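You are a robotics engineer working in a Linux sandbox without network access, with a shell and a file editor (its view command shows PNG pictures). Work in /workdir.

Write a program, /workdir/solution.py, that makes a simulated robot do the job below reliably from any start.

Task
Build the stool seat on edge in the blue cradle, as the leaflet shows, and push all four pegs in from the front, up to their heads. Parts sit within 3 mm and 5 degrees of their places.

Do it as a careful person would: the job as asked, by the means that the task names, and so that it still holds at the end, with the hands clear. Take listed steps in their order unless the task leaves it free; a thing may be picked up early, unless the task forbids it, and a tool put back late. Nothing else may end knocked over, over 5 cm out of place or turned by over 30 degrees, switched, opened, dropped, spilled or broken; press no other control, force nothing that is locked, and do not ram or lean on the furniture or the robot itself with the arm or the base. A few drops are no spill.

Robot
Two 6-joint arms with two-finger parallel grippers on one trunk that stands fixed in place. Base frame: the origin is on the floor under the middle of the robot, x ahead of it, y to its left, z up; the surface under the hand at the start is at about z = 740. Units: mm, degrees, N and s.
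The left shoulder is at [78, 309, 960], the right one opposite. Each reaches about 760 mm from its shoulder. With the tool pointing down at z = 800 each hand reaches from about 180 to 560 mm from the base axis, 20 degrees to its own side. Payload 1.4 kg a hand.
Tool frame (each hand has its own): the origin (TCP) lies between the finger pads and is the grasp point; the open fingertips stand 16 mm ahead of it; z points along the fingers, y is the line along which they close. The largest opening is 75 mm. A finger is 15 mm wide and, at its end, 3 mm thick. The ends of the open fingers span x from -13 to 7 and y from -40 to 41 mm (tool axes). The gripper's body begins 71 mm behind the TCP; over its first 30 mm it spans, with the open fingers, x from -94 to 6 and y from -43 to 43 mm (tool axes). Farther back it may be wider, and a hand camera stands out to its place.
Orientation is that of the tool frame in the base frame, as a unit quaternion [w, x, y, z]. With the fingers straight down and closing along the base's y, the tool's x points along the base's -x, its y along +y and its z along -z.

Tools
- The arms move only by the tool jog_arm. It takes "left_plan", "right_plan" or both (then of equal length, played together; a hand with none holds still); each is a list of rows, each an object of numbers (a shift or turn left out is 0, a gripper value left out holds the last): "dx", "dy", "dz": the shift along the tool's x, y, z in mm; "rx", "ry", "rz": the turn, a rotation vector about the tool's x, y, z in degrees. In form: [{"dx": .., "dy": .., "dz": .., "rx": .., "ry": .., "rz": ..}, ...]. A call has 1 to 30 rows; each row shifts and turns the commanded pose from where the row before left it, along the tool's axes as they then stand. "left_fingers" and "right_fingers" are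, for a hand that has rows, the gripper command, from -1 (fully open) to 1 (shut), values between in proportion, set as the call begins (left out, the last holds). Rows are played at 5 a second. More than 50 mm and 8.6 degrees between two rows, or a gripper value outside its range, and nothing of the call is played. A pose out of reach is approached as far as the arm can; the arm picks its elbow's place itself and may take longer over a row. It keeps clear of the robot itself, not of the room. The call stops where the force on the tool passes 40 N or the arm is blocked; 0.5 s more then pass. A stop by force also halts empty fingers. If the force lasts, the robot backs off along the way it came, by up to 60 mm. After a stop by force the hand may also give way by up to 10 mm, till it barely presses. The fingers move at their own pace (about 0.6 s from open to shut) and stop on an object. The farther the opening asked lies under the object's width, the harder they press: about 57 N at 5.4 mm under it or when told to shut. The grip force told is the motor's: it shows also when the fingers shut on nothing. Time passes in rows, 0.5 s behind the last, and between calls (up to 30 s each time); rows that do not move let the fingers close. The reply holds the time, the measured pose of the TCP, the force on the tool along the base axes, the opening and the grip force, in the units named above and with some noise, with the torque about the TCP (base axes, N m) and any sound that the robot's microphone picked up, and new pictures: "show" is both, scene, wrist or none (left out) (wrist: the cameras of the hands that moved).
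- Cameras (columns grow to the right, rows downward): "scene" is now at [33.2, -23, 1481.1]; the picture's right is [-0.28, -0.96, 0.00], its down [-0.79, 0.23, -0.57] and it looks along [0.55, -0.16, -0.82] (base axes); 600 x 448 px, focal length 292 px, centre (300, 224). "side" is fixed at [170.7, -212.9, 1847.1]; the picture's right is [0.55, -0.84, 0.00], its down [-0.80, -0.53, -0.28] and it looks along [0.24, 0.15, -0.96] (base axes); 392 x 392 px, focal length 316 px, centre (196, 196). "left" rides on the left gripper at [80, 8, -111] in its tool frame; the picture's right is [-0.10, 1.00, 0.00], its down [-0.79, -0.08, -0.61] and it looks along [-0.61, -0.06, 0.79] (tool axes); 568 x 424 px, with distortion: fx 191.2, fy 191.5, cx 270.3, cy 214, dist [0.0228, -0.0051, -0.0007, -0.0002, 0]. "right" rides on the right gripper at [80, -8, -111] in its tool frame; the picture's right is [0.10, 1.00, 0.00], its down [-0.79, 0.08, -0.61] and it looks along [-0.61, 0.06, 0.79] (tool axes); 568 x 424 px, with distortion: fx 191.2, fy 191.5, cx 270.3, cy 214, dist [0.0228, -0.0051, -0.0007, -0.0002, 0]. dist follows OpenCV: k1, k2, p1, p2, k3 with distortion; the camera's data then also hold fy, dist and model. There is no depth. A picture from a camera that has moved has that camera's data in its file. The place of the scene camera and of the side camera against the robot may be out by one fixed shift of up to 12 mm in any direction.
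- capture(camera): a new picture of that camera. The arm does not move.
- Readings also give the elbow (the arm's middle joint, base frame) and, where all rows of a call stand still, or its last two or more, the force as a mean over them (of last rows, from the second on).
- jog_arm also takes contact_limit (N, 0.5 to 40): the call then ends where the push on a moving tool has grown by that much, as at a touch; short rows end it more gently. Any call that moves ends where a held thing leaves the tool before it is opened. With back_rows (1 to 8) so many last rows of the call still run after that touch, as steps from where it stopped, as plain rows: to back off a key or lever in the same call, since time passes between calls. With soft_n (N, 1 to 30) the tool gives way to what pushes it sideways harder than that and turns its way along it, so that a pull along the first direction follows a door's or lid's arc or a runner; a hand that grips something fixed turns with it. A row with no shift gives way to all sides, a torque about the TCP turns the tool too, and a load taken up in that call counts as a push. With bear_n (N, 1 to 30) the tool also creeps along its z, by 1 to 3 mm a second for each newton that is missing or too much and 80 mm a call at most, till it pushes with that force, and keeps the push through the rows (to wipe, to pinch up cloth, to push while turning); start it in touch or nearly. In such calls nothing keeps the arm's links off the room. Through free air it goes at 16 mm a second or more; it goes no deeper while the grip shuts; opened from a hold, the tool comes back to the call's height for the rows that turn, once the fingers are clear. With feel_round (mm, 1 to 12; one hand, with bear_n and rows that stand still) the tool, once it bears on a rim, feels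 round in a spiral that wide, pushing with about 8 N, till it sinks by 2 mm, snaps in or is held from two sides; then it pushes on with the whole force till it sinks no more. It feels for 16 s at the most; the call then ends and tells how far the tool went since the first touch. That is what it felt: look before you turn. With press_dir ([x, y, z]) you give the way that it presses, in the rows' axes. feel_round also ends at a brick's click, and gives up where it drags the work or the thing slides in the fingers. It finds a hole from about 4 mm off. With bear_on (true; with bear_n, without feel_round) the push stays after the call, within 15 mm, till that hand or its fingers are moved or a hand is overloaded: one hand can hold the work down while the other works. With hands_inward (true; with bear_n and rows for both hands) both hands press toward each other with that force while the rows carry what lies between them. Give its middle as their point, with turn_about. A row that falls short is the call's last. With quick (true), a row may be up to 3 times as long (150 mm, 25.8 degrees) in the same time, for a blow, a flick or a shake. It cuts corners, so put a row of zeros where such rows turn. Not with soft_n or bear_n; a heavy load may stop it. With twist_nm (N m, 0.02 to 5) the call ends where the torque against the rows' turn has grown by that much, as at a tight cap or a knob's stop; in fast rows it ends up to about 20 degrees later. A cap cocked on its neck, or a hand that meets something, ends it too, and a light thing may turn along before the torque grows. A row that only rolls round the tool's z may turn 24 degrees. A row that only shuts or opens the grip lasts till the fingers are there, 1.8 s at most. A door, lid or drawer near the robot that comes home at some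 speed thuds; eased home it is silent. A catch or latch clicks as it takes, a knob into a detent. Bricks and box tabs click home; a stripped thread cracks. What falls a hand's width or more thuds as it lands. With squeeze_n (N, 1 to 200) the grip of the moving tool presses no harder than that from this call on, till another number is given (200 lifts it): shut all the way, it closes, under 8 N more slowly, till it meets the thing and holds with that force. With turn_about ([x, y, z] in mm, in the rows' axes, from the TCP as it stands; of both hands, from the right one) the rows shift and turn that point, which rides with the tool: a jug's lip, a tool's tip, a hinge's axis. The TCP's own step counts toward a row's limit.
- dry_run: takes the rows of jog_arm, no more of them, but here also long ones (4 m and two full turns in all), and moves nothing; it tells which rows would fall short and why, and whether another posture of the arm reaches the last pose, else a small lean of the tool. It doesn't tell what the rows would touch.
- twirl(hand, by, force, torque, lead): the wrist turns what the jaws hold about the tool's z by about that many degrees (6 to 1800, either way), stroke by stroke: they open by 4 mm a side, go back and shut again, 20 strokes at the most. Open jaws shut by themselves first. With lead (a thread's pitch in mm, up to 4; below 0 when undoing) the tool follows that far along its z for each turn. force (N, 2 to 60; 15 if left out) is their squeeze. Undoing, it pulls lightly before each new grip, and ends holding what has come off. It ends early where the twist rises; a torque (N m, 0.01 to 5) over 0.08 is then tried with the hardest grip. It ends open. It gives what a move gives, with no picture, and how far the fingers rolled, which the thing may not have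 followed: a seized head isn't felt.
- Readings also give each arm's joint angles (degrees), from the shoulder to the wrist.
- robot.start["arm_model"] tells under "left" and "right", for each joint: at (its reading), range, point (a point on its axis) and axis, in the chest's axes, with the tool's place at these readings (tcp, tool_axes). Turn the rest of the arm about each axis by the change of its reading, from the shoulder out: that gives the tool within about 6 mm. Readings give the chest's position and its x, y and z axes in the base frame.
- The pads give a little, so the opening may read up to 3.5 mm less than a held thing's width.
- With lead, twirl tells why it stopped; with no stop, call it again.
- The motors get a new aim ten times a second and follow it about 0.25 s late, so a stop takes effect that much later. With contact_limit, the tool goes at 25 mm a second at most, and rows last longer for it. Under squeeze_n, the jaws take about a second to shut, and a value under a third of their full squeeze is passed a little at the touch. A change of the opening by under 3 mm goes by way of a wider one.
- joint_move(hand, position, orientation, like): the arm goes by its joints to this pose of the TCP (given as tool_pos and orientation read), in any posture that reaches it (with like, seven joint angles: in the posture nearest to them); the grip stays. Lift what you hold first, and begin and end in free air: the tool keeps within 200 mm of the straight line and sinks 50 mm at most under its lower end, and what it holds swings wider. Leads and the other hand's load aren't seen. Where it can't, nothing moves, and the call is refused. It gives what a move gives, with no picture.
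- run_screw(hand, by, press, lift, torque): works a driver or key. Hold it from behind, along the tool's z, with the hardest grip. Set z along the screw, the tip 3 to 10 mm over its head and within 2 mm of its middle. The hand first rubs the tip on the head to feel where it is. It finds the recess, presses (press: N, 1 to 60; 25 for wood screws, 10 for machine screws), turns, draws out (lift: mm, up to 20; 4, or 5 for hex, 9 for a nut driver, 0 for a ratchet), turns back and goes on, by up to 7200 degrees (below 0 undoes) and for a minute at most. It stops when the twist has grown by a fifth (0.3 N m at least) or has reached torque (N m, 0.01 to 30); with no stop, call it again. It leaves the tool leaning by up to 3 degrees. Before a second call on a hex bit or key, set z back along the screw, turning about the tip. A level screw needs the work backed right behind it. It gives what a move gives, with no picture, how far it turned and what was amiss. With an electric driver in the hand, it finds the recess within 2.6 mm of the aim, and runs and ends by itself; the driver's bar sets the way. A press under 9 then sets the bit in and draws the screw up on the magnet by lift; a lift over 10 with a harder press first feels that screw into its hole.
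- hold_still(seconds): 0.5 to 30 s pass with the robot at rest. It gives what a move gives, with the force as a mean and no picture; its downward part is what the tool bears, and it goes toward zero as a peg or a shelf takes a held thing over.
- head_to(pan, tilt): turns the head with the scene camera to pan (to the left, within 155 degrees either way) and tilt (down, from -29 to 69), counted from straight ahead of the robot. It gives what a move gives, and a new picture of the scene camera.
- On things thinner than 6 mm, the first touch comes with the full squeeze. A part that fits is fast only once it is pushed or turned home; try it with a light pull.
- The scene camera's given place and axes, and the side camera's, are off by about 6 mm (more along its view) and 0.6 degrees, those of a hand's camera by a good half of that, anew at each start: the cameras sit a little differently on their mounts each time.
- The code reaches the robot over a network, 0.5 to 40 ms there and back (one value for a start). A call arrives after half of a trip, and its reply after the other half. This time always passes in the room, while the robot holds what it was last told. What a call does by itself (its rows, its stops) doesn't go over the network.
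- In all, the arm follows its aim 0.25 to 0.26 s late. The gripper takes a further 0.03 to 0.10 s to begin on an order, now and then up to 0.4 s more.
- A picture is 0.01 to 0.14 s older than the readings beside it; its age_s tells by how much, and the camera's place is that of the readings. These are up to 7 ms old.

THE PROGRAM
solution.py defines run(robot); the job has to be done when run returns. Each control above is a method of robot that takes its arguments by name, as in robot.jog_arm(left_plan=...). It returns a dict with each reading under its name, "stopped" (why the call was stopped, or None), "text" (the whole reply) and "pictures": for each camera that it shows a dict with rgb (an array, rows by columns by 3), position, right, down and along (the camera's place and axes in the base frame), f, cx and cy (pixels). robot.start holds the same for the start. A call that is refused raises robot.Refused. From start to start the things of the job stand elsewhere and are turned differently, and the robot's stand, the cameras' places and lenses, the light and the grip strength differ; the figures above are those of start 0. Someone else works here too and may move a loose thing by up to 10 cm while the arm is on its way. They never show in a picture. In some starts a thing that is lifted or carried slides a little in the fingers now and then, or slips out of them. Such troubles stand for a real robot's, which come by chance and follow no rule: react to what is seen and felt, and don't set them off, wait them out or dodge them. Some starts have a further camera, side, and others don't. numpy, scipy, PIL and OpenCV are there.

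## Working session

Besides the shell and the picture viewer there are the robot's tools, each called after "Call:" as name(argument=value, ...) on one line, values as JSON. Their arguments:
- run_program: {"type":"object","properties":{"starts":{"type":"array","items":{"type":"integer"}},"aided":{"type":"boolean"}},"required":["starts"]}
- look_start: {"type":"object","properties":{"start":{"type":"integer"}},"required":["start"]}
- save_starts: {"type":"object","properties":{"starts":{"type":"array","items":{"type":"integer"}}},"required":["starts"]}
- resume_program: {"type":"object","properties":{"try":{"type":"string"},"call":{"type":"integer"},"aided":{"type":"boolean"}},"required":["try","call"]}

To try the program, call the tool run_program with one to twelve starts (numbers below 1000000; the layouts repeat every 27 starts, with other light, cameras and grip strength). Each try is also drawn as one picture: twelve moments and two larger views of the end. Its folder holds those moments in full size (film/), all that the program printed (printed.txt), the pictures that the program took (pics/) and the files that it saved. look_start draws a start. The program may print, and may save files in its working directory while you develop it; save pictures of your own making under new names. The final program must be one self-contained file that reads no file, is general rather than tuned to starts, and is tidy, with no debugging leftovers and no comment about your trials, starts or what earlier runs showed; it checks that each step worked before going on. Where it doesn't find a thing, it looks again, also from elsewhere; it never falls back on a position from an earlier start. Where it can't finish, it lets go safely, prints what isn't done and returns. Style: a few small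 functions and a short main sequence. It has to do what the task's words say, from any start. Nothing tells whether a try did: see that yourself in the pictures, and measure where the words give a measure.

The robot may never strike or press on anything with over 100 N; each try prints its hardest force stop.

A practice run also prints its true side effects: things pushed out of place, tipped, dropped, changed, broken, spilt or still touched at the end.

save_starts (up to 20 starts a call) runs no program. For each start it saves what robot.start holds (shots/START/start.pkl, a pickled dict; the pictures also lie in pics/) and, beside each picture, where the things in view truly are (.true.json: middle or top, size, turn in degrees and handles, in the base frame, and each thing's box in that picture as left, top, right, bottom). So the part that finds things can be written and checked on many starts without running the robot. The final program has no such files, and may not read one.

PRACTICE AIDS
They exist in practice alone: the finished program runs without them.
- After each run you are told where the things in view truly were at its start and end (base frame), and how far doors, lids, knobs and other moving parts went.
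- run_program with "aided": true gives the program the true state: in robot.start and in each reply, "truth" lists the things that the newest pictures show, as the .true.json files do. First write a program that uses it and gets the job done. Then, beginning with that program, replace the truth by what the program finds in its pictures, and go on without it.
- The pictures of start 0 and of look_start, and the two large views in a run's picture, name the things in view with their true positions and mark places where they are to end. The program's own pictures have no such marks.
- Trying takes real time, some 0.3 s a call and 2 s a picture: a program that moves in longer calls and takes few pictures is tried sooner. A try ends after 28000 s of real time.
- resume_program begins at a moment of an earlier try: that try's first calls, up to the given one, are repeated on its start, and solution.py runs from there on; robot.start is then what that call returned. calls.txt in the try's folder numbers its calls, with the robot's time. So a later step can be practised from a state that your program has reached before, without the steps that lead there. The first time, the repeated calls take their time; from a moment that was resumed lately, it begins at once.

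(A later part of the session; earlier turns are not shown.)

```bash
cd /workdir; cat src/e_bench.py src/h_steps.py
```

```text
# ---------------------------------------------------------------- the stool

class Joint:
    """Where a part goes in the cradle, what it goes into and which way, and its leading points.

    The stages tell how far the part has yet to go when these points enter, when it is caught by
    the joint, when the hand may let go of it, and when it counts as home.
    """

    def __init__(self, name, shape, place, hosts, axis, tips, stages):
        self.name, self.shape, self.T, self.hosts = name, shape, shift(*place), hosts
        self.axis, self.tips = np.array(axis, float), np.array(tips, float)
        self.depth, self.caught, self.enough, self.home = stages


RAIL_TIPS = [(0, -PITCH - 15, -15), (0, PITCH + 15, -15)]
SLAT_TIPS = [(0, -15, -109), (0, 15, -109)]
BOTTOM = Joint('bottom rail', RAIL, (0, 0, 48.5), [], -UP, RAIL_TIPS, (27, 12, 2, 2))
SLATS = [Joint(f'{name} slat', SLAT, (0, y, 143.5), [BOTTOM], -UP, SLAT_TIPS, (29, 27.8, 14, 3))
         for name, y in (('left', PITCH), ('middle', 0), ('right', -PITCH))]
TOP = Joint('top rail', RAIL, (0, 0, 238.5), SLATS, -UP, RAIL_TIPS, (29, 27.8, 14, 2))
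PEGS = [Joint(f'{name} peg of the {hosts[0].name}', PEG, hosts[0].T[:3, 3] + (-11.3, y, 0), hosts, (1, 0, 0),
              [(22.5, 0, 0)], (23.2, 13, 8, 1.5))
        for hosts in ([TOP, *SLATS], [BOTTOM]) for name, y in (('left', PITCH), ('right', -PITCH))]
JOINTS = [BOTTOM, *SLATS, TOP, *PEGS]


# ---------------------------------------------------------------- what stands on the bench

BOARD = 9  # the parts boards' height over the table


class Part:
    """A thing with its pose T in the world, and the covariance of that pose along the world's axes."""

    def __init__(self, shape, T, cov=None):
        self.shape, self.T, self.cov = shape, T, cov


class Bench:
    """The robot and all that is known of its workplace."""

    def __init__(self, robot):
        self.robot = robot
        self.arms = [Arm(robot, name) for name in ('left', 'right')]
        self.cradle, self.loose, self.sockets = None, [], []
        self.built = {}  # for each joint that holds its part: how far that still has to go in
        self.surveyed, self.setbacks = False, 0
        self.sway = EYE  # how the work has moved in the cradle

    def other(self, arm):
        return self.arms[arm is self.arms[0]]

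    def seat(self, joint):
        return self.sway @ self.cradle.T @ joint.T

    def way(self, joint):
        return self.seat(joint)[:3, :3] @ joint.axis

    def offset(self, joint, T):
        """How far a part at T still has to go in, and how far its leading points are off to the side."""
        off = apply(inv(self.seat(joint)) @ T, joint.tips) - joint.tips
        togo = -off @ joint.axis
        return togo.max(), np.abs(off + togo[:, None] * joint.axis).max()

    def bodies(self, things):
        return [(thing.shape, self.seat(thing) if thing in JOINTS else thing.T) for thing in things]

    def standing(self, *but):
        """The bodies of all things that stand on the bench."""
        return self.bodies(thing for thing in [self.cradle, *self.built, *self.loose, *self.sockets] if thing not in but)

    def loads(self):
        return [(arm.held.shape, arm.T @ arm.grip) for arm in self.arms if arm.held]

    def needs(self, shape):
        return any(joint.shape is shape and joint not in self.built for joint in JOINTS)

    def missing(self, shape):
        """How many parts of a shape are not accounted for."""
        known = [*self.built, *self.loose, *(arm.held for arm in self.arms if arm.held)]
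        return sum(joint.shape is shape for joint in JOINTS) - sum(thing.shape is shape for thing in known)

    def hands(self):
        return [body for arm in self.arms for body in hand_bodies(arm.T, arm.width)]

    def fit(self, view, things, frame, cov):
        """Fits some of the things, moved as one, to a view; from many starts if they may be far off."""
        starts = [0, *RNG.normal(size=(min(80, int(np.trace(cov[:3, :3]) / 15)), 6))] if self.cradle in things else [0]
        bodies, others = self.bodies(things), self.standing(*things) + self.loads()
        fit = max((Fit(view, bodies, frame, cov, others, start=start) for start in starts), key=lambda fit: fit.quality)
        note(view, 'fixed' if self.cradle in things else 'near', fit, [(s, fit.move @ T) for s, T in self.bodies(things)], self.standing(*things) + self.loads())  #dbg
        return fit

    def view(self, arm, steady=True):
        """A new picture from a hand's camera. The arm is calibrated on the cradle, and on the work if that is steady."""
        reply = self.robot.jog_arm(**{arm.name + '_plan': [{}]}, show='wrist')
        arm.read(reply)
        view = View(reply['pictures'][arm.name])
        view.arm = arm  #dbg
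        view.T, view.blockers = arm.T @ arm.mount, self.hands()
        seated = [joint for joint, togo in self.built.items() if steady and togo <= joint.home]
        fit = self.fit(view, [self.cradle, *seated], arm.T, arm.doubt())
        if fit.weight > 40 and fit.quality > (.5 if arm.errors.any() else .73):
            arm.calibrate(fit)
        view.T, view.blockers = arm.T @ arm.mount, self.hands()
        return view

    def refit(self, view, part):
        """Updates a part's pose from a view, if it shows there about where it is expected."""
        others = self.standing(part) + self.loads()
        fit = PartFit(view, part.shape, part.T, shift(*part.T[:3, 3]), part.cov + spread(1, .4), others)
        note(view, 'part', fit, [(part.shape, fit.raw)], others)  #dbg
        if fit.found:
            part.T, part.cov = fit.T, fit.cov
        return fit.found


class Room:
    """The obstacles for one arm at one moment."""

    def __init__(self, bench, arm, more=(), floor=BOARD, but=(), alone=False, slack=0):
        self.arm, self.cradle = arm, bench.cradle.T
        blocks = [(T, bounds) for shape, T in [*bench.standing(*but), *more] for bounds in shape.bounds]
        blocks += [(self.cradle, [(-2000, -2000, -500), (2000, 2000, floor)]),  # the table
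                   (self.cradle, [(175, -230, 0), (900, 230, 290)]),  # the leaflet
                   (self.cradle, [(340, -2000, 0), (900, 2000, 2000)]),  # the wall
                   (EYE, [(-200, -400, 740), (168, 400, 930)]), (EYE, [(-200, -90, 840), (70, 90, 1600)])]  # the trunk
        self.frames = np.array([inv(T @ shift(*np.mean(bounds, 0))) for T, bounds in blocks])
        self.halves = np.array([np.ptp(bounds, axis=0) / 2 - slack for _, bounds in blocks])
        other = bench.other(arm)
        self.balls = None if alone else other.balls(other.q, load=other.held not in but)

    def gap(self, balls):
        """The least distance of the balls from the things."""
        local = np.abs(self.frames[:, :3, :3] @ balls[:, :3].T + self.frames[:, :3, 3:]) - self.halves[..., None]
        return (norm(local.clip(0), axis=1) + local.max(1).clip(None, 0) - balls[:, 3]).min()

    def clearance(self, q, width=None, load=True):
        gap = self.gap(self.arm.balls(q, width, load, fine=True))
        if self.balls is None:
            return gap
        balls = self.arm.balls(q, width, load)
        apart = norm(balls[:, None, :3] - self.balls[:, :3], axis=2) - balls[:, 3:] - self.balls[:, 3]
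        return min(gap, apart.min() - 10)

    def steps(self, a, b, length):
        ends = [self.arm.place(q)[:3, 3] for q in (a, (a + b) / 2, b)]
        count = int(max(norm(np.diff(ends, axis=0), axis=1).sum() / length, np.abs(b - a).max() * 6 / length)) + 1
        return np.linspace(a, b, count + 1)[1:]

    def route(self, goal):
        """A free joint path to the goal, with a wide margin if there is room for that."""
        for margin in (25, 8):
            corners = self.detour(self.arm.q, goal, margin)
            if corners:
                return np.vstack([self.steps(a, b, 35) for a, b in zip(corners, corners[1:])])
        raise Setback(f'no free way for the {self.arm.name} hand')

    def detour(self, start, goal, margin):
        """The corners of a joint path that is tighter than the margin only near its ends, or None."""
        ends = [(self.arm.place(q)[:3, 3], self.clearance(q) - 2) for q in (start, goal)]

        def free(a, b):
            for q in RNG.permutation(self.steps(a, b, 18)):
                here = self.arm.place(q)[:3, 3]
                if self.clearance(q) < min(margin, *(gap + margin / 125 * norm(here - end) for end, gap in ends)):
                    return False
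            return True

        if free(start, goal):
            return [start, goal]
        trees = [[[start]], [[goal]]]
        for attempt in range(600):
            scatter = RNG.normal(size=6) * min(40, 8 + attempt / 4) - (0, 8, 0, 0, 0, 0)
            via = start + (goal - start) * RNG.random() + scatter
            if self.arm.leeway(via) < 0 or self.clearance(via) < margin:
                continue
            legs = [next((path + [via] for path in tree[:1] + sorted(tree[1:], key=lambda p: norm(p[-1] - via))[:2]
                          if free(path[-1], via)), None) for tree in trees]
            if all(legs):
                return legs[0] + legs[1][-2::-1]
            for tree, leg in zip(trees, legs):
                tree += [leg] if leg else []
        return None


def travel(bench, arm, goal):
    """Takes the tool to a pose, round all obstacles."""
    q = arm.reach(goal)
    if q is None:
        raise Setback(f'the {arm.name} hand does not reach far enough')
    arm.follow(Room(bench, arm).route(q))


# ---------------------------------------------------------------- looking round

PARKED = np.array([-38, 4, 96, 78, 90, -30])


def park(bench, arm):
    """Folds an arm back beside the bench, where it is in the way of neither the other nor the head's sight."""
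    if np.abs(arm.q - PARKED).max() > 12:
        arm.follow(Room(bench, arm).route(PARKED) if bench.cradle else np.linspace(arm.q, PARKED, 12)[1:])


def fit_mount(arm, picture):
    """Corrects the camera's place on the hand by where it sees the fingers."""
    view = View(picture)
    view.T = arm.mount
    fingers = Shape([], [((FINGER_OUTLINE + (0, arm.width / 2, 0)) * (1, s, 1), (1, 0, 0)) for s in SIDES], 1.5)
    fit = Fit(view, [(fingers, EYE)], arm.mount, spread(4, .3), guesses=400)
    if fit.quality > .55:
        arm.mount = inv(fit.move) @ arm.mount


def find_cradle(bench, view):
    """The pose in which a view shows the cradle, its front toward the robot; or None."""
    poses = candidates(view, CRADLE, EYE, [TABLE], lambda points: norm(points[:, :2], axis=1) < 900)[:3]
    poses = [T @ turn(z=180 * (T[:2, 0] @ T[:2, 3] < 0)) for T in poses] + ([bench.cradle.T] * 2 if bench.cradle else [])
    fits = [(Fit(view, [(CRADLE, T), *((joint.shape, T @ joint.T) for joint in bench.built)], T,
                 spread(6, 6, 8, .5, .5, 1.5)), T) for T in poses]
    log('cradle', [round(fit.quality, 2) for fit, T in fits])  #dbg
    best = least((-fit.quality, fit.move @ T) for fit, T in fits if fit.quality > (.55 if bench.cradle else .62))


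def overview(bench):
    """Turns the head till it sees the cradle. Gives that view, set right by the cradle."""
    pan, tilt = bench.robot.start['head pan, tilt']
    for aside, lower in ((0, 0), (-20, 5), (20, -5), (-60, 0), (60, 0)):
        view = View(bench.robot.head_to(pan=pan + aside, tilt=min(tilt + lower, 68))['pictures']['scene'])
        view.blockers = bench.hands()
        seen = find_cradle(bench, view)
        if seen is not None:
            x, y, _, _, _, yaw = untwist(seen)
            T = shift(x, y, TABLE) @ turn(z=yaw)
            if not bench.cradle or norm(untwist(inv(bench.cradle.T) @ T) * (1, 1, 1, 0, 0, 5)) > 30:
                bench.cradle = Part(CRADLE, T)
            view.T = bench.cradle.T @ inv(seen) @ view.T
            return view
    raise Setback('the cradle is not to be seen')


def study_cradle(bench, arm):
    """Calibrates an arm by looking at the cradle from several sides."""
    for height, lean, heading, roll in ((210, 25, 1, 0), (130, 45, .3, 25), (150, 30, .8, -40), (100, 55, .7, 0)):
        towards = bench.cradle.T[:2, 3] - arm.pivots[0, :2]
        facing = shift(*bench.cradle.T[:3, 3]) @ turn(z=heading * np.degrees(np.arctan2(towards[1], towards[0])))
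        T = next((T for back in (50, 90, 20, 130, 170, 210) for T in [facing @ leaning(back, height, lean) @ turn(z=roll)]
                  if strain(Room(bench, arm, floor=60), T, [], OPEN) < 2), None)
        if T is not None:
            travel(bench, arm, T)
            bench.view(arm)
    if not arm.errors.any():
        raise Setback(f'the {arm.name} camera does not find the cradle')


def look_at(bench, arm, points, sight, distance):
    """Takes a hand's camera to where it sees the points, if there is such a place."""
    if arm.width < OPEN - 5:
        arm.fingers(OPEN)
    for _ in range(2):
        T = vantage(bench, arm, points, sight, distance)
        with contextlib.suppress(Setback):
            if T is not None:
                travel(bench, arm, T)
                return True
    return False


def survey(bench):
    """Finds the loose parts anew: with the head, then with the hands' cameras, from further sides if need be."""
    for arm in bench.arms:
        park(bench, arm)
    views = [overview(bench)]
    take_stock(bench, views)
    for number, (arm, y) in enumerate(zip(bench.arms * 3, (230, -310, 100, -150, 380, -420))):
        if number > (1 if bench.setbacks < 2 else 3) and not any(map(bench.missing, SYMMETRIES)):
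            break
        park(bench, bench.other(arm))
        if not arm.errors.any():
            study_cradle(bench, arm)
        points = apply(bench.cradle.T, [(x, y + aside, 25) for x in (-120, 0, 120) for aside in (-100, -30, 30, 100)])
        if look_at(bench, arm, points, bench.cradle.T[:3, :3] @ (.35, RNG.normal() * .15 * (number > 1) + .2 * (y == 230), -1), 320):
            views.append(bench.view(arm))
        if number:
            take_stock(bench, views)
    bench.surveyed = True
    print('survey', len(views), *sorted(f"{'rsp'[[RAIL, SLAT, PEG].index(p.shape)]}{p.score:.2f}" for p in bench.loose))  #dbg


# ---------------------------------------------------------------- picking, handing over, laying down

def sight(bench, arm, part, wary=False):
    """Looks at a part that is to be picked; if wary, its edges alone don't prove that it is there."""
    view = bench.view(arm)
    found = bench.refit(view, part) and not (wary and likeness(bench, view, part)[0] < .12)
    log('sight', found, round(likeness(bench, view, part)[0], 2), part.T[:3, 3], np.sqrt(np.diag(part.cov)))  #dbg
    if not found:
        raise Setback('the part is not where it was')


def close_on(bench, arm, part, grasp, way):
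    """Brings the open hand round a part, guided by its camera, and shuts it."""
    arm.fingers(gape(grasp))
    part.cov = part.cov + resting(part.shape) * np.diag((1, 1, .1, .3, .3, 1))
    for back in (90, 40):
        T = stand_off(Room(bench, arm), part.T @ grasp.T, way, back, arm.width)
        if T is None:
            raise Setback('the part cannot be reached')
        travel(bench, arm, T)
        sight(bench, arm, part, wary=back > 50 and part.shape is not PEG)
    arm.way_out = -55 * way
    for _ in range(3):
        arm.settle(part.T @ grasp.T, way)
        sight(bench, arm, part)
        miss = untwist(inv(part.T @ grasp.T) @ arm.T)
        log('miss', miss.round(1))  #dbg
        if norm(miss[:3] * (1, .6, 1)) < 2.7 and norm(miss[3:]) < 2:
            break
    arm.fingers(0)
    if not -5 < arm.width - grasp.width < 2.5:
        raise Setback(f'the fingers closed to {arm.width:.0f} mm, not on the part')
    arm.held, arm.grip, arm.grip_cov = part, between_pads(inv(arm.T) @ part.T), spread(1.5, .6, 1.5, 2.5, 1, 1)


def between_pads(grip):
    """A part's pose in the tool's axes once the pads have centred and squared it."""
    normal = grip[:3, np.argmax(np.abs(grip[1, :3]))]
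    grip = turn(*np.degrees(np.cross(normal * np.sign(normal[1]), (0, 1, 0)))) @ grip
    return shift(y=-grip[1, 3]) @ grip


def track_load(bench, arm, view, doubt=0):
    """Corrects the pose of the part in a hand by a view; it may have slid in the fingers."""
    down = np.r_[arm.T[2, :3] * (1, 0, 1), 0, 0, 0] * min(12, arm.held.shape.size / 6)
    fit, slid = (PartFit(view, arm.held.shape, arm.T @ arm.grip, arm.T, arm.grip_cov + slip + doubt, bench.standing(), 400)
                 for slip in (spread(.4, .2, .4, .4, .7, .3), spread(3, 1, 3, 1.5, 7, 1.5) + np.outer(down, down)))
    if slid.weight > .7 * fit.weight and slid.quality > fit.quality + .06:
        fit = slid
    note(view, 'held' if fit is not slid else 'SLID', fit, [(arm.held.shape, fit.raw)], bench.standing())  #dbg
    if fit.found:
        arm.grip, arm.grip_cov = twist(fit.twist) @ arm.grip, fit.cov
    return fit.found


def pick(bench, arm, part, grasp, T):
    """Picks a part up; T is the one of its like poses that the grasp is meant for."""
    park(bench, bench.other(arm))
    part.T = T
    close_on(bench, arm, part, grasp, way_in(T, grasp, part.shape))
    bench.loose.remove(part)
    arm.way_out = 45 * UP
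    arm.leave()
    track_load(bench, arm, bench.view(arm))
    log('picked', untwist(arm.grip @ grasp.T).round(1))  #dbg


def let_go(arm, way_out):
    arm.held, arm.way_out = None, way_out
    arm.fingers(arm.width + 11)
    arm.leave()


def hand_over(bench, giver, take, T, like):
    """Holds the part out at T; the other hand takes it, and the first one lets go."""
    part, taker = giver.held, bench.other(giver)
    park(bench, taker)
    travel(bench, giver, T @ inv(giver.grip))
    track_load(bench, giver, bench.view(giver))
    part.T, part.cov, giver.held = giver.T @ giver.grip @ like, spread(3, 1.5), None
    bench.loose.append(part)
    try:
        close_on(bench, taker, part, take, (part.T @ take.T)[:3, 2])
    finally:
        bench.loose.remove(part)
        giver.held, giver.grip = part, inv(giver.T) @ part.T
    taker.way_out = None
    giver.held, giver.way_out = None, -50 * giver.T[:3, 2]
    giver.fingers(giver.width + 30)
    giver.leave()
    track_load(bench, taker, bench.view(taker))
    log('taken', untwist(taker.grip @ take.T).round(1))  #dbg
    park(bench, giver)


def lay_down(bench, arm, fitting):
    """Lays the held part on the bench, if possible so that it can be picked up in one of the fitting grasps."""
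    part, room, options = arm.held, Room(bench, arm, floor=0, alone=True, slack=4), []
    things = Room(bench, arm, floor=-50)
    rests = [rest for _, shape, rest in RESTS if shape is part.shape]
    for attempt in range(4000):
        drop = max(0, attempt / 40 - 50)  # for a grasp that keeps the part from being set right down
        place = shift(*RNG.uniform((-150, -330), (60, 330))) @ turn(z=RNG.uniform(0, 360)) @ rests[RNG.integers(len(rests))]
        x, y, _ = apply(place, part.shape.points).T
        bare = np.abs(y).max() < 135
        T = bench.cradle.T @ shift(z=drop + (1 if bare else BOARD)) @ place
        if x.min() < -175 or things.gap(with_radius(apply(T, part.shape.points[::5]), 0)) < 20:
            continue
        best = least((strain(room, T @ S @ inv(arm.grip), [45 * UP], arm.width + 12), T @ S)
                     for S in SYMMETRIES[part.shape] if (T @ S @ inv(arm.grip))[2, 2] < -.3)
        if best:
            again = [cost + fitting[hand][grasp] for hand in bench.arms
                     for grasp, (cost, _) in picks(bench, Part(part.shape, T), hand, fitting[hand]).items()]
            options.append((best[0] + drop + 3 * (not bare) + min([20, *again]), best[1]))
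        if len(options) > 40:
            break
    if not options:
        raise Setback('there is no room to lay the part down')
    T = least(options)[1]
    log('lay', least(options)[0], untwist(inv(bench.cradle.T) @ T))  #dbg
    park(bench, bench.other(arm))
    travel(bench, arm, shift(z=35) @ T @ inv(arm.grip))
    track_load(bench, arm, bench.view(arm))
    arm.way_out = 45 * UP
    arm.settle(T @ inv(arm.grip), -UP)
    part.T, part.cov = T, resting(part.shape)
    bench.loose.append(part)
    let_go(arm, 55 * UP)


def takings(shape, giver, taker, fitting):
    """The grasps in which to take a part over: those that fit the joint, or else such that it can be handed back."""
    if shape is PEG:
        return {}
    return fitting[taker] or {grasp: grasp.cost + 3 for grasp in GRASPS[shape] if any(
        hands_apart(taker, grasp.T, gape(grasp), giver, S @ last.T, gape(last)) for last in fitting[giver] for S in SYMMETRIES[shape])}


def best_pick(bench, shape, fitting):
    """The arm, part, grasp and like pose to pick with: straight for the joint, else for a hand-over, else anyhow."""
    found = {(arm, part): picks(bench, part, arm, GRASPS[shape]) for arm in bench.arms for part in bench.loose if part.shape is shape}
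    best = least((cost + fitting[arm][grasp], arm, part, grasp) for (arm, part), some in found.items()
                 for grasp, (cost, _) in some.items() if grasp in fitting[arm])
    if not best or best[0] > AWKWARD + 2:
        plans = {(arm, part): meeting(bench, shape, arm, costs(some), takings(shape, arm, bench.other(arm), fitting))
                 for (arm, part), some in found.items()}
        best = least([(plan[0], *key, plan[1]) for key, plan in plans.items() if plan] + [best or (np.inf,)])
    best = best or least((cost, *key, grasp) for key, some in found.items() for grasp, cost in costs(some).items())
    if not best:
        raise Setback('no such part is within reach')
    log('pick', round(best[0], 1), best[1].name, best[2].T[:3, 3], untwist(best[3].T))  #dbg
    return *best[1:], found[best[1:3]][best[3]][1]


def fetch(bench, joint):
    """Gets a part into a hand so that it can be put into the joint. Gives that arm."""
    shape = joint.shape
    fitting = {arm: costs(placings(bench, joint, arm, GRASPS[shape])) for arm in bench.arms}
    for _ in range(5):
        if not bench.loads():
            if not bench.surveyed:
                survey(bench)
            pick(bench, *best_pick(bench, shape, fitting))
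        arm = next(arm for arm in bench.arms if arm.held)
        held = Grasp(inv(arm.grip), arm.width, 0)
        placing = placings(bench, joint, arm, [held], slack=4)
        effort, like = placing.get(held, (np.inf, None))
        plan = effort > AWKWARD and meeting(bench, shape, arm, {held: 0}, takings(shape, arm, bench.other(arm), fitting))
        log('effort', round(effort, 1), plan and round(plan[0], 1))  #dbg
        if placing and not (plan and plan[0] < effort + 1):
            arm.grip = arm.grip @ inv(like)
            return arm
        if plan:
            hand_over(bench, arm, *plan[2:])
        else:
            lay_down(bench, arm, fitting)
    raise Setback('the part could not be got into a fitting grasp')
```

```bash
cd /workdir; cat src/a_geometry.py src/b_shapes.py src/g_grasps.py; cat dev/dbg.py
```

```text
"""Builds the stool seat on edge in the cradle: rail, three slats, top rail, four pegs.

Every part is found and tracked by fitting the edges of its model to the camera pictures. The
arms are soft and their readings inexact, so each arm is calibrated on the cradle as it works,
and every part is lined up by sight before it is pushed home. Units: mm, degrees, N.
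"""
import contextlib
import functools
import itertools

import cv2
import numpy as np
from numpy.linalg import inv, norm, solve
from scipy.ndimage import gaussian_filter
from scipy.spatial import ConvexHull, cKDTree
from scipy.spatial.transform import Rotation

RNG = np.random.default_rng(0)
EYE = np.eye(4)
UP = np.array([0., 0., 1.])
SIDES = (-1, 1)


class Setback(Exception):
    """A step did not work out; the job goes on from what the cameras then show."""


# ---------------------------------------------------------------- poses

def pose(position=(0, 0, 0), axes=EYE[:3, :3]):
    T = np.eye(4)
    T[:3, :3], T[:3, 3] = axes, position
    return T


def twist(v):
    """The pose of a shift v[:3] and a rotation vector v[3:]."""
    return pose(v[:3], cv2.Rodrigues(np.radians(np.array(v[3:], float)))[0])


def untwist(T):
    return np.r_[T[:3, 3], Rotation.from_matrix(T[:3, :3]).as_rotvec(degrees=True)]


def shift(x=0, y=0, z=0):
    return pose((x, y, z))


def turn(x=0, y=0, z=0):
    return twist((0, 0, 0, x, y, z))


def apply(T, points):
    return np.asarray(points, float) @ T[:3, :3].T + T[:3, 3]


def adjoint(T):
    """Turns small twists in the frame T into twists in the frame that T is given in."""
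    A = np.zeros((6, 6))
    A[:3, :3] = A[3:, 3:] = T[:3, :3]
    A[:3, 3:] = np.radians(np.cross(T[:3, 3], T[:3, :3].T).T)
    return A


def spread(*sigmas):
    """The covariance of a twist, from six deviations or one for shifts and one for turns."""
    return np.diag(np.repeat(np.square(sigmas, dtype=float), 6 // len(sigmas)))


def box(x0, x1, y0, y1, z0, z1):
    return list(itertools.product((x0, x1), (y0, y1), (z0, z1)))


# ---------------------------------------------------------------- models of the things

class Shape:
    """Convex solids and flat marks, with points sampled along their edges."""

    def __init__(self, solids, marks=(), spacing=2.5):
        solids = [np.array(corners, float) for corners in solids]
        self.bounds = [(v.min(0), v.max(0)) for v in solids]
        self.hulls, edges = [], []
        for v in solids:
            planes = ConvexHull(v).equations
            planes = planes[np.unique(planes.round(4) + 0., axis=0, return_index=True)[1]]
            on = np.abs(v @ planes[:, :3].T + planes[:, 3]) < 1e-3
            self.hulls.append(planes)
            edges += [(v[i], v[j], planes[on[i] & on[j]]) for i in range(len(v)) for j in range(i)
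                      if (on[i] & on[j]).sum() == 2]
        for line, normal in marks:
            line, plane = np.array(line, float), np.r_[normal, -np.dot(normal, line[0])]
            edges += [(a, b, np.array([plane, plane])) for a, b in zip(line, line[1:])]
        samples = [(a + (b - a) * (k + .5) / n, (b - a) / n, faces, number)
                   for number, (a, b, faces) in enumerate(edges)
                   for n in [int(norm(b - a) / spacing)] for k in range(n)]
        self.points, self.steps, self.faces, self.edge = map(np.array, zip(*samples))
        self.size = norm(self.points, axis=1).max()
        bend = (self.faces[:, 0, :3] * self.faces[:, 1, :3]).sum(1)
        self.blunt = (bend > .5) & (bend < .9999)

    @property
    def core(self):
        """Some points well inside the main solid."""
        low, high = self.bounds[0]
        return (low + high) / 2 + (high - low) * np.array(list(itertools.product((-.3, .3), (-.4, -.15, .15, .4), (-.3, .3))))

    def holds(self, points):
        return np.any([(points @ planes[:, :3].T + planes[:, 3] < 0).all(1) for planes in self.hulls], 0)

    def hides(self, eye, points):
        """Which of the points the solids hide from the eye."""
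        result = np.zeros(len(points), bool)
        for planes in self.hulls:
            rate = (points - eye) @ planes[:, :3].T + 1e-9
            t = -(planes[:, :3] @ eye + planes[:, 3] + .3) / rate
            result |= np.where(rate < 0, t, 0).max(1) < np.where(rate > 0, t, 1).min(1).clip(None, 1)
        return result


def opening(axis, level, centre, half):
    """The rim of a rectangular hole in the face that lies at that level along the axis."""
    rim = np.array([(-1, -1), (1, -1), (1, 1), (-1, 1), (-1, -1)]) * half + centre
    return np.insert(rim.astype(float), axis, level, axis=1), np.sign(level) * np.eye(3)[axis]


def tapered(axis, *sections):
    """The corners of a bar along the axis; a section is its level and two half widths."""
    return [np.insert(np.array([a * u, b * v], float), axis, level)
            for level, u, v in sections for a in SIDES for b in SIDES]


def cradle_solids():
    solids = [box(-70.3, 66.8, -140, 140, 3.4, 20.1), box(-23.8, 28.3, -135, 135, 20.1, 33.2)]
    for s in SIDES:
        solids.append([(x, s * y, z) for y in (40.4, 110.8) for x, z in
                       ((12.9, 33.2), (23.2, 33.2), (23.2, 60), (15.9, 60), (12.9, 57))])
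        solids.append([(x, s * y, z) for x in (-19.6, 19.8) for y, z in
                       ((116.2, 33.2), (133.6, 33.2), (133.6, 50), (120.3, 50), (116.2, 47))])
        solids.append([(x, s * y, z) for y in (98.4, 114.7) for x, z in
                       ((-13, 33.2), (-23.1, 33.2), (-23.1, 41), (-15.1, 41), (-13, 39))])
    return solids


# In the cradle's axes: x from the front to the back, y along the rails, z up.
PITCH = 72
CRADLE = Shape(cradle_solids(), spacing=3)
RAIL = Shape([box(-12, 12, -115, 115, -15, 15)],
             [opening(2, 15 * s, (0, y), (4.25, 15.25)) for s in SIDES for y in (-PITCH, 0, PITCH)]
             + [opening(0, 12 * s, (y, 0), (3.4, 3.4)) for s in SIDES for y in (-PITCH, PITCH)], 2)
SLAT_SOLIDS = [box(-6.8, 6.8, -26.8, 26.8, -79.5, 79.5),
               *(tapered(2, (79.5 * s, 4, 15), (106 * s, 4, 15), (109 * s, 2.25, 13.25)) for s in SIDES)]
SLAT_HOLES = [opening(0, 4 * s, (0, z), (3.65, 3.65)) for s in SIDES for z in (-95, 95)]
SOCKET_SOLID = box(-21, 21, -32, 32, -110, -81)
SLAT, SOCKET = Shape(SLAT_SOLIDS, SLAT_HOLES, 1.5), Shape([SOCKET_SOLID])
STORED_SLAT = Shape([*SLAT_SOLIDS[::2], SOCKET_SOLID], SLAT_HOLES[1::2])
PEG = Shape([box(-22.5, -.7, -6.55, 6.55, -6.55, 6.55), tapered(0, (-.7, 3, 3), (19.5, 3, 3), (22.5, 1.5, 1.5))],
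            spacing=1)
FLIPS = [EYE, turn(x=180), turn(y=180), turn(z=180)]
SYMMETRIES = {RAIL: FLIPS, SLAT: FLIPS, PEG: [turn(x=a) for a in (0, 90, 180, 270)]}

# In the tool's axes; a finger's y counts from its pad.
FINGER_OUTLINE = np.array([(-62, 3.7, -40), (-6.5, -.5, 14), (6.9, .2, 16), (4, 5.1, 13),
                           (4, 6.35, -2), (3, 13.2, -18), (2, 25.8, -45)])
FINGER_SECTIONS = np.array([(16, -12, 7, 3), (-2, -26, 6, 6.5), (-45, -66, 3, 26), (-68, -86, 2, 31)])
FINGERS = [Shape([[(x, s * y, z) for z, x0, x1, thick in FINGER_SECTIONS for x in (x0, x1) for y in (0, thick)]],
                 spacing=20) for s in SIDES]
PALM = Shape([box(-94, 6, -45, 45, -101, -62), box(-76, -12, -32, 32, -170, -101)], spacing=20)


# ---------------------------------------------------------------- choosing grasps

STANDBY = 20  # how far before its opening a part is first looked at
AWKWARD = 2.5  # a strain that is worth a hand-over


class Grasp:
    """A pose T of the tool in a part's axes, the width it holds and how little it is liked."""

    def __init__(self, T, width, cost):
        self.T, self.width, self.cost = T, width, cost


def leaning(back, up, lean):
    """The tool at a point of the x-z plane, closing along y, its fingers leaning from down toward +x."""
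    return shift(-back, 0, up) @ turn(y=180 - lean)


GRASPS = {
    RAIL: [Grasp(side @ leaning(back, 21 - width / 2 - max(lean - 40, 0) / 10 if width > 24 else 5 - max(lean - 40, 0) / 10, lean), width,
                 abs(lean - 20) / 30 + abs(back - 5) / 30 + (width > 24))
           for side, width in ((turn(z=90), 24), (turn(y=90) @ turn(z=90), 30))
           for lean in (-20, 0, 20, 35, 48, 60, 70) for back in (-55, -20, 0, 20, 55)],
    SLAT: [Grasp(leaning(back, up - 109, lean), 54, abs(lean - 68) / 10 + abs(up - 86) / 20 + abs(back - 4) / 5)
           for lean, up in ((68, 86), (63, 84), (68, 96), (74, 98)) for back in (4, 8, 12.5)],
    PEG: [Grasp(leaning(20.5, up, lean), 14, abs(lean - 45) / 8) for lean, up in ((45, 12), (38, 12.5), (52, 11))]
    + [Grasp(shift(x=-11.5) @ turn(z=heading) @ leaning(lean / 3.5, 12, lean), 14, 4) for heading, lean in ((0, 0), (0, 20), (180, 0), (180, 25), (180, 45))],
}


def way_in(part_T, grasp, shape):
    """The direction in which the open hand comes up to a part."""
    if shape is SLAT and abs(part_T[2, 2]) > .7:
        return (part_T @ grasp.T)[:3, 2]
    return -UP


def strain(room, T, offsets, width):
    """How awkward the tool's pose T is, together with these shifts of it; infinite where it can't be."""
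    q, worst = None, 0
    for offset in [np.zeros(3), *offsets]:
        q = room.arm.reach(shift(*offset) @ T, q)
        gap = -1 if q is None else room.clearance(q, width, load=False)
        if gap < 0:
            return np.inf
        worst = max(worst, max(0, 25 - room.arm.leeway(q)) / 10 + max(0, 45 - q[2], q[2] - 140) / 10 + max(0, 3 - gap) / 3)
    return worst


def least(options):
    """The cheapest of some (cost, ...) options, or None if all are impossible."""
    best = min(options, key=lambda option: option[0], default=None)
    return best if best and best[0] < np.inf else None


def stand_off(room, T, way, back, width):
    """A free pose about so far before T along the way; where the wrist is cramped, one that is higher and steeper."""
    poses = [shift(*back * (raised * UP - share * way)) @ T @ turn(y=raised * back / 3)
             for share, raised in ((1, 0), (.7, 0), (.7, .5), (.5, 0), (.5, .5))]
    best = least((strain(room, P, [], width) + number / 2, P) for number, P in enumerate(poses))


def picks(bench, part, arm, grasps):
    """For each grasp that can pick the part up: its strain and the fitting one of the part's like poses."""
    foot = apply(inv(bench.cradle.T) @ part.T, part.shape.points)[:, 2].min()
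    room = Room(bench, arm, floor=min(BOARD, foot), alone=True)

    def effort(T, grasp):
        way = way_in(T, grasp, part.shape)
        cost = strain(room, T @ grasp.T, (-12 * way, 45 * UP), gape(grasp))
        return np.inf if cost < np.inf and stand_off(room, T @ grasp.T, way, 90, gape(grasp)) is None else cost

    found = {grasp: least((effort(T, grasp), T) for T in part.T @ SYMMETRIES[part.shape] if (T @ grasp.T)[2, 2] < -.15)
             for grasp in grasps}
    return {grasp: best for grasp, best in found.items() if best}


def placings(bench, joint, arm, grasps, slack=0):
    """For each grasp that can put a part into the joint: its strain and the part's like pose there."""
    seat = bench.seat(joint)
    room = Room(bench, arm, more=[(joint.shape, seat)], floor=0, alone=True, slack=slack)
    back = -(joint.depth + STANDBY + 3 - slack) * bench.way(joint)
    found = {grasp: least((strain(room, seat @ S @ grasp.T, [back], grasp.width + 6), S)
                          for S in SYMMETRIES[joint.shape] if (seat @ S @ grasp.T)[2, 2] < -.15) for grasp in grasps}
    return {grasp: best for grasp, best in found.items() if best}


def costs(found):
    return {grasp: cost + grasp.cost for grasp, (cost, _) in found.items()}


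def gape(grasp):
    return min(OPEN, max(48, grasp.width + 26))


def meeting(bench, shape, giver, gives, takes):
    """The best (cost, giver's grasp, taker's grasp, the part's pose, its like pose) for a hand-over."""
    options, taker = [], bench.other(giver)
    rooms = [Room(bench, arm, alone=True) for arm in (giver, taker)]
    pairs = [(gives[give] + takes[take], give, take, S) for give in gives for take in takes for S in SYMMETRIES[shape]
             if hands_apart(giver, give.T, gape(give), taker, S @ take.T, gape(take))]
    for cost, give, take, S in sorted(pairs, key=lambda pair: pair[0])[:12]:
        for _ in range(40):
            pointing = turn(z=RNG.uniform(10, 70) * np.sign(-giver.pivots[0, 1])) @ turn(y=RNG.uniform(100, 170))
            T = shift(*RNG.uniform((330, -90, 960), (430, 90, 1100))) @ pointing @ turn(z=RNG.uniform(-120, 120)) @ inv(give.T)
            total = cost + strain(rooms[1], T @ S @ take.T, [-60 * (T @ S @ take.T)[:3, 2]], gape(take))
            if total < np.inf:
                options.append((total + strain(rooms[0], T @ give.T, [-50 * (T @ give.T)[:3, 2]], gape(give)), give, take, T, S))
    return least(options)


def hands_apart(a, A, width_a, b, B, width_b):
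    """Whether two hands at these poses keep clear of each other."""
    one, two = a.hand_balls(width_a, A)[:, None], b.hand_balls(width_b, B)
    return (norm(one[..., :3] - two[:, :3], axis=2) - one[..., 3] - two[:, 3]).min() > 12


def vantage(bench, arm, points, sight, distance, more=()):
    """A tool pose from which the hand's camera has the points in plain view, about along the sight line."""
    spot, room, options = np.mean(points, 0), Room(bench, arm, more), []
    heading = np.degrees(np.arctan2(*(spot - arm.pivots[0])[1::-1]))
    for _ in range(1500):
        R = turn(z=heading + RNG.normal() * 30) @ leaning(0, 0, RNG.uniform(-10, 100)) @ turn(z=RNG.normal() * 25)
        x, y, far = RNG.normal() * .3, RNG.uniform(-.7, -.1), RNG.uniform(1, 2)
        ray = (R @ arm.mount)[:3, :3] @ (x, y, 1) / norm((x, y, 1))
        T = shift(*spot - far * distance * ray - (R @ arm.mount)[:3, 3]) @ R
        options.append((4 * norm(ray - sight / norm(sight)) + 3 * (far - 1) + 1.5 * np.hypot(x, y + .35), T))
    other = bench.other(arm)
    blockers, best = bench.standing() + hand_bodies(other.T, other.width), (np.inf, None)
    for cost, T in sorted(options, key=lambda option: option[0]):
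        if cost > best[0]:
            break
        q, camera = arm.reach(T), T @ arm.mount
        if q is not None and room.clearance(q, OPEN) > 20:
            x, y, z = apply(inv(camera), points).T
            lost = (np.abs(x) > 1.25 * z) | (np.abs(y) > z) | hidden(camera[:3, 3], points, blockers + hand_bodies(T, OPEN))
            best = least([best, (cost + strain(room, T, [], OPEN) + 6 * lost.mean(), T)]) or best
    return best[1]
import sys,pickle,os,time,atexit,traceback
np.set_printoptions(suppress=True,precision=2,linewidth=200)
DBG=dict(n=0,log=[],verbose=True)
def note(view,what,fit,bodies,others):
    if what=='part' and sys._getframe(2).f_code.co_name in('sightings','support'): return
    if not hasattr(view,'im'):
        DBG['n']+=1;view.n=DBG['n'];view.lines=0
        view.im=(255*cv2.resize(view.image[...,::-1],None,fx=2.5,fy=2.5,interpolation=cv2.INTER_CUBIC).clip(0,1)**.85).astype(np.uint8)
    nm={id(s):n for n,s in dict(RAIL=RAIL,SLAT=SLAT,PEG=PEG,CRADLE=CRADLE,SOCKET=SOCKET,PALM=PALM,F0=FINGERS[0],F1=FINGERS[1]).items()};enc=lambda B:[(nm.get(id(s)),T) for s,T in B]
    a=getattr(view,'arm',None)
    rec=dict(n=view.n,what=what,T=view.T,focal=view.focal,centre=view.centre,dist=view.distortion,bodies=enc(bodies),others=enc(others),blockers=enc(view.blockers),q=fit.quality,w=fit.weight,twist=fit.twist,cov=fit.cov)
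    if view.lines==0: rec['jpg']=cv2.imencode('.png',view.raw)[1]
    if a: rec.update(arm=a.name,reading=a.reading,side=a.side,aim=a.aim,mount=a.mount,load=a.held is not None)
    rec['truth']=DBG.get('truth')
    pickle.dump(rec,open('views.pkl','ab'))
    if what=='near': bodies=bodies[:0] or bodies
    col=dict(fixed=(0,255,0),part=(255,0,255),held=(255,0,0)).get(what,(0,0,255))
    for u in outline(view,bodies,others)[1]: cv2.circle(view.im,tuple(np.round(((u+.5)*2.5-.5)*16).astype(int)),12,col,-1,cv2.LINE_AA,4)
    t=f'{what} q{fit.quality:.2f} w{fit.weight:.0f} {fit.twist.round(1)}'
    cv2.putText(view.im,f'{view.n} '+t,(8,view.im.shape[0]-12-24*view.lines),0,.7,col,2);view.lines+=1
    os.makedirs('ov',exist_ok=True);cv2.imwrite(f'ov/{view.n:03d}.jpg',view.im,[1,90])
    open('fits.txt','a').write(f'{view.n} {t}\n')
def jlog(a,path,run,free):
    e=a.q-path[-1];J=a.chain(a.q)[2]
    pickle.dump(dict(arm=a.name,q=a.q,lead=a.aim-a.reading,side=a.side,run=run,free=free,e=e,n=len(path),last=path[-1]-path[-2] if len(path)>1 else 0*e,load=a.held is not None,J=J,T=a.T,f=a.robot.last[a.name+'_ft_force'],m=a.robot.last[a.name+'_torque']),open('joints.pkl','ab'))
    open('fits.txt','a').write(f'     {a.name[0]} e={e.round(2)} side={a.side.astype(int)} run={run.round(1)} -> {(a.T[:3,:3]@(J@e)[:3]).round(1)}\n')
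class Spy:
    def __init__(s,r): s.r=r;s.start=r.start;s.Refused=r.Refused;s.n=0;s.last=r.start
    def __getattr__(s,k):
        f=getattr(s.r,k)
        def g(**a):
            o=f(**a);s.n+=1;s.last=o;DBG['truth']=[(t['name'],t['centre'],t['yaw'],t['tilt']) for t in o.get('truth') or []]
            open('fits.txt','a').write(f'  call {s.n} {k} t={o.get("t")} {o.get("stopped") or ""} {[x for x in o if "sound" in x or "reach" in x or "hear" in x]} w={o.get("left_width")},{o.get("right_width")} {[o[x] for x in o if "sound" in x] or ""}\n')
            return o
        return g
def log(*a): print(*a,file=open('fits.txt','a'))
def snap(bench):
    r=bench.robot
    for o in [bench]+bench.arms: o.robot=None
    names={id(j):i for i,j in enumerate(JOINTS)};sh={id(s):n for n,s in dict(RAIL=RAIL,SLAT=SLAT,PEG=PEG,CRADLE=CRADLE,SOCKET=SOCKET).items()}
    class P(pickle.Pickler):
        def persistent_id(s,o): return ('J',names[id(o)]) if id(o) in names else ('S',sh[id(o)]) if id(o) in sh else ('C',o.__name__) if o is Bench or o is Arm or o is Part else None
    P(open(f'snap_{r.n}.pkl','wb')).dump(bench)
    for o in [bench]+bench.arms: o.robot=r
    log('SNAP call',r.n)
def unsnap(f,robot):
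    class U(pickle.Unpickler):
        def persistent_load(s,k): return JOINTS[k[1]] if k[0]=='J' else globals()[k[1]]
    b=U(open(f,'rb')).load()
    for o in [b]+b.arms: o.robot=robot
    return b
def truth_near(b,j):
    C=b.cradle.T;out=[]
    for n,c,yaw,tilt in DBG.get('truth') or []:
        k=n.split()[-1];l=apply(inv(C),c)
        if any(dict(rail=RAIL,slat=SLAT,peg=PEG).get(k) is x.shape and norm(l-x.T[:3,3])<45 for x in [j]+j.hosts[:1]): out.append(f'{k}{l.round().astype(int)}{tilt}')
    return ' '.join(out)

plain_run=run
def run(robot): plain_run(Spy(robot))
PATIENCE=6
def short(j): return ''.join(w[0] for w in j.name.split() if w not in('of','the'))
```

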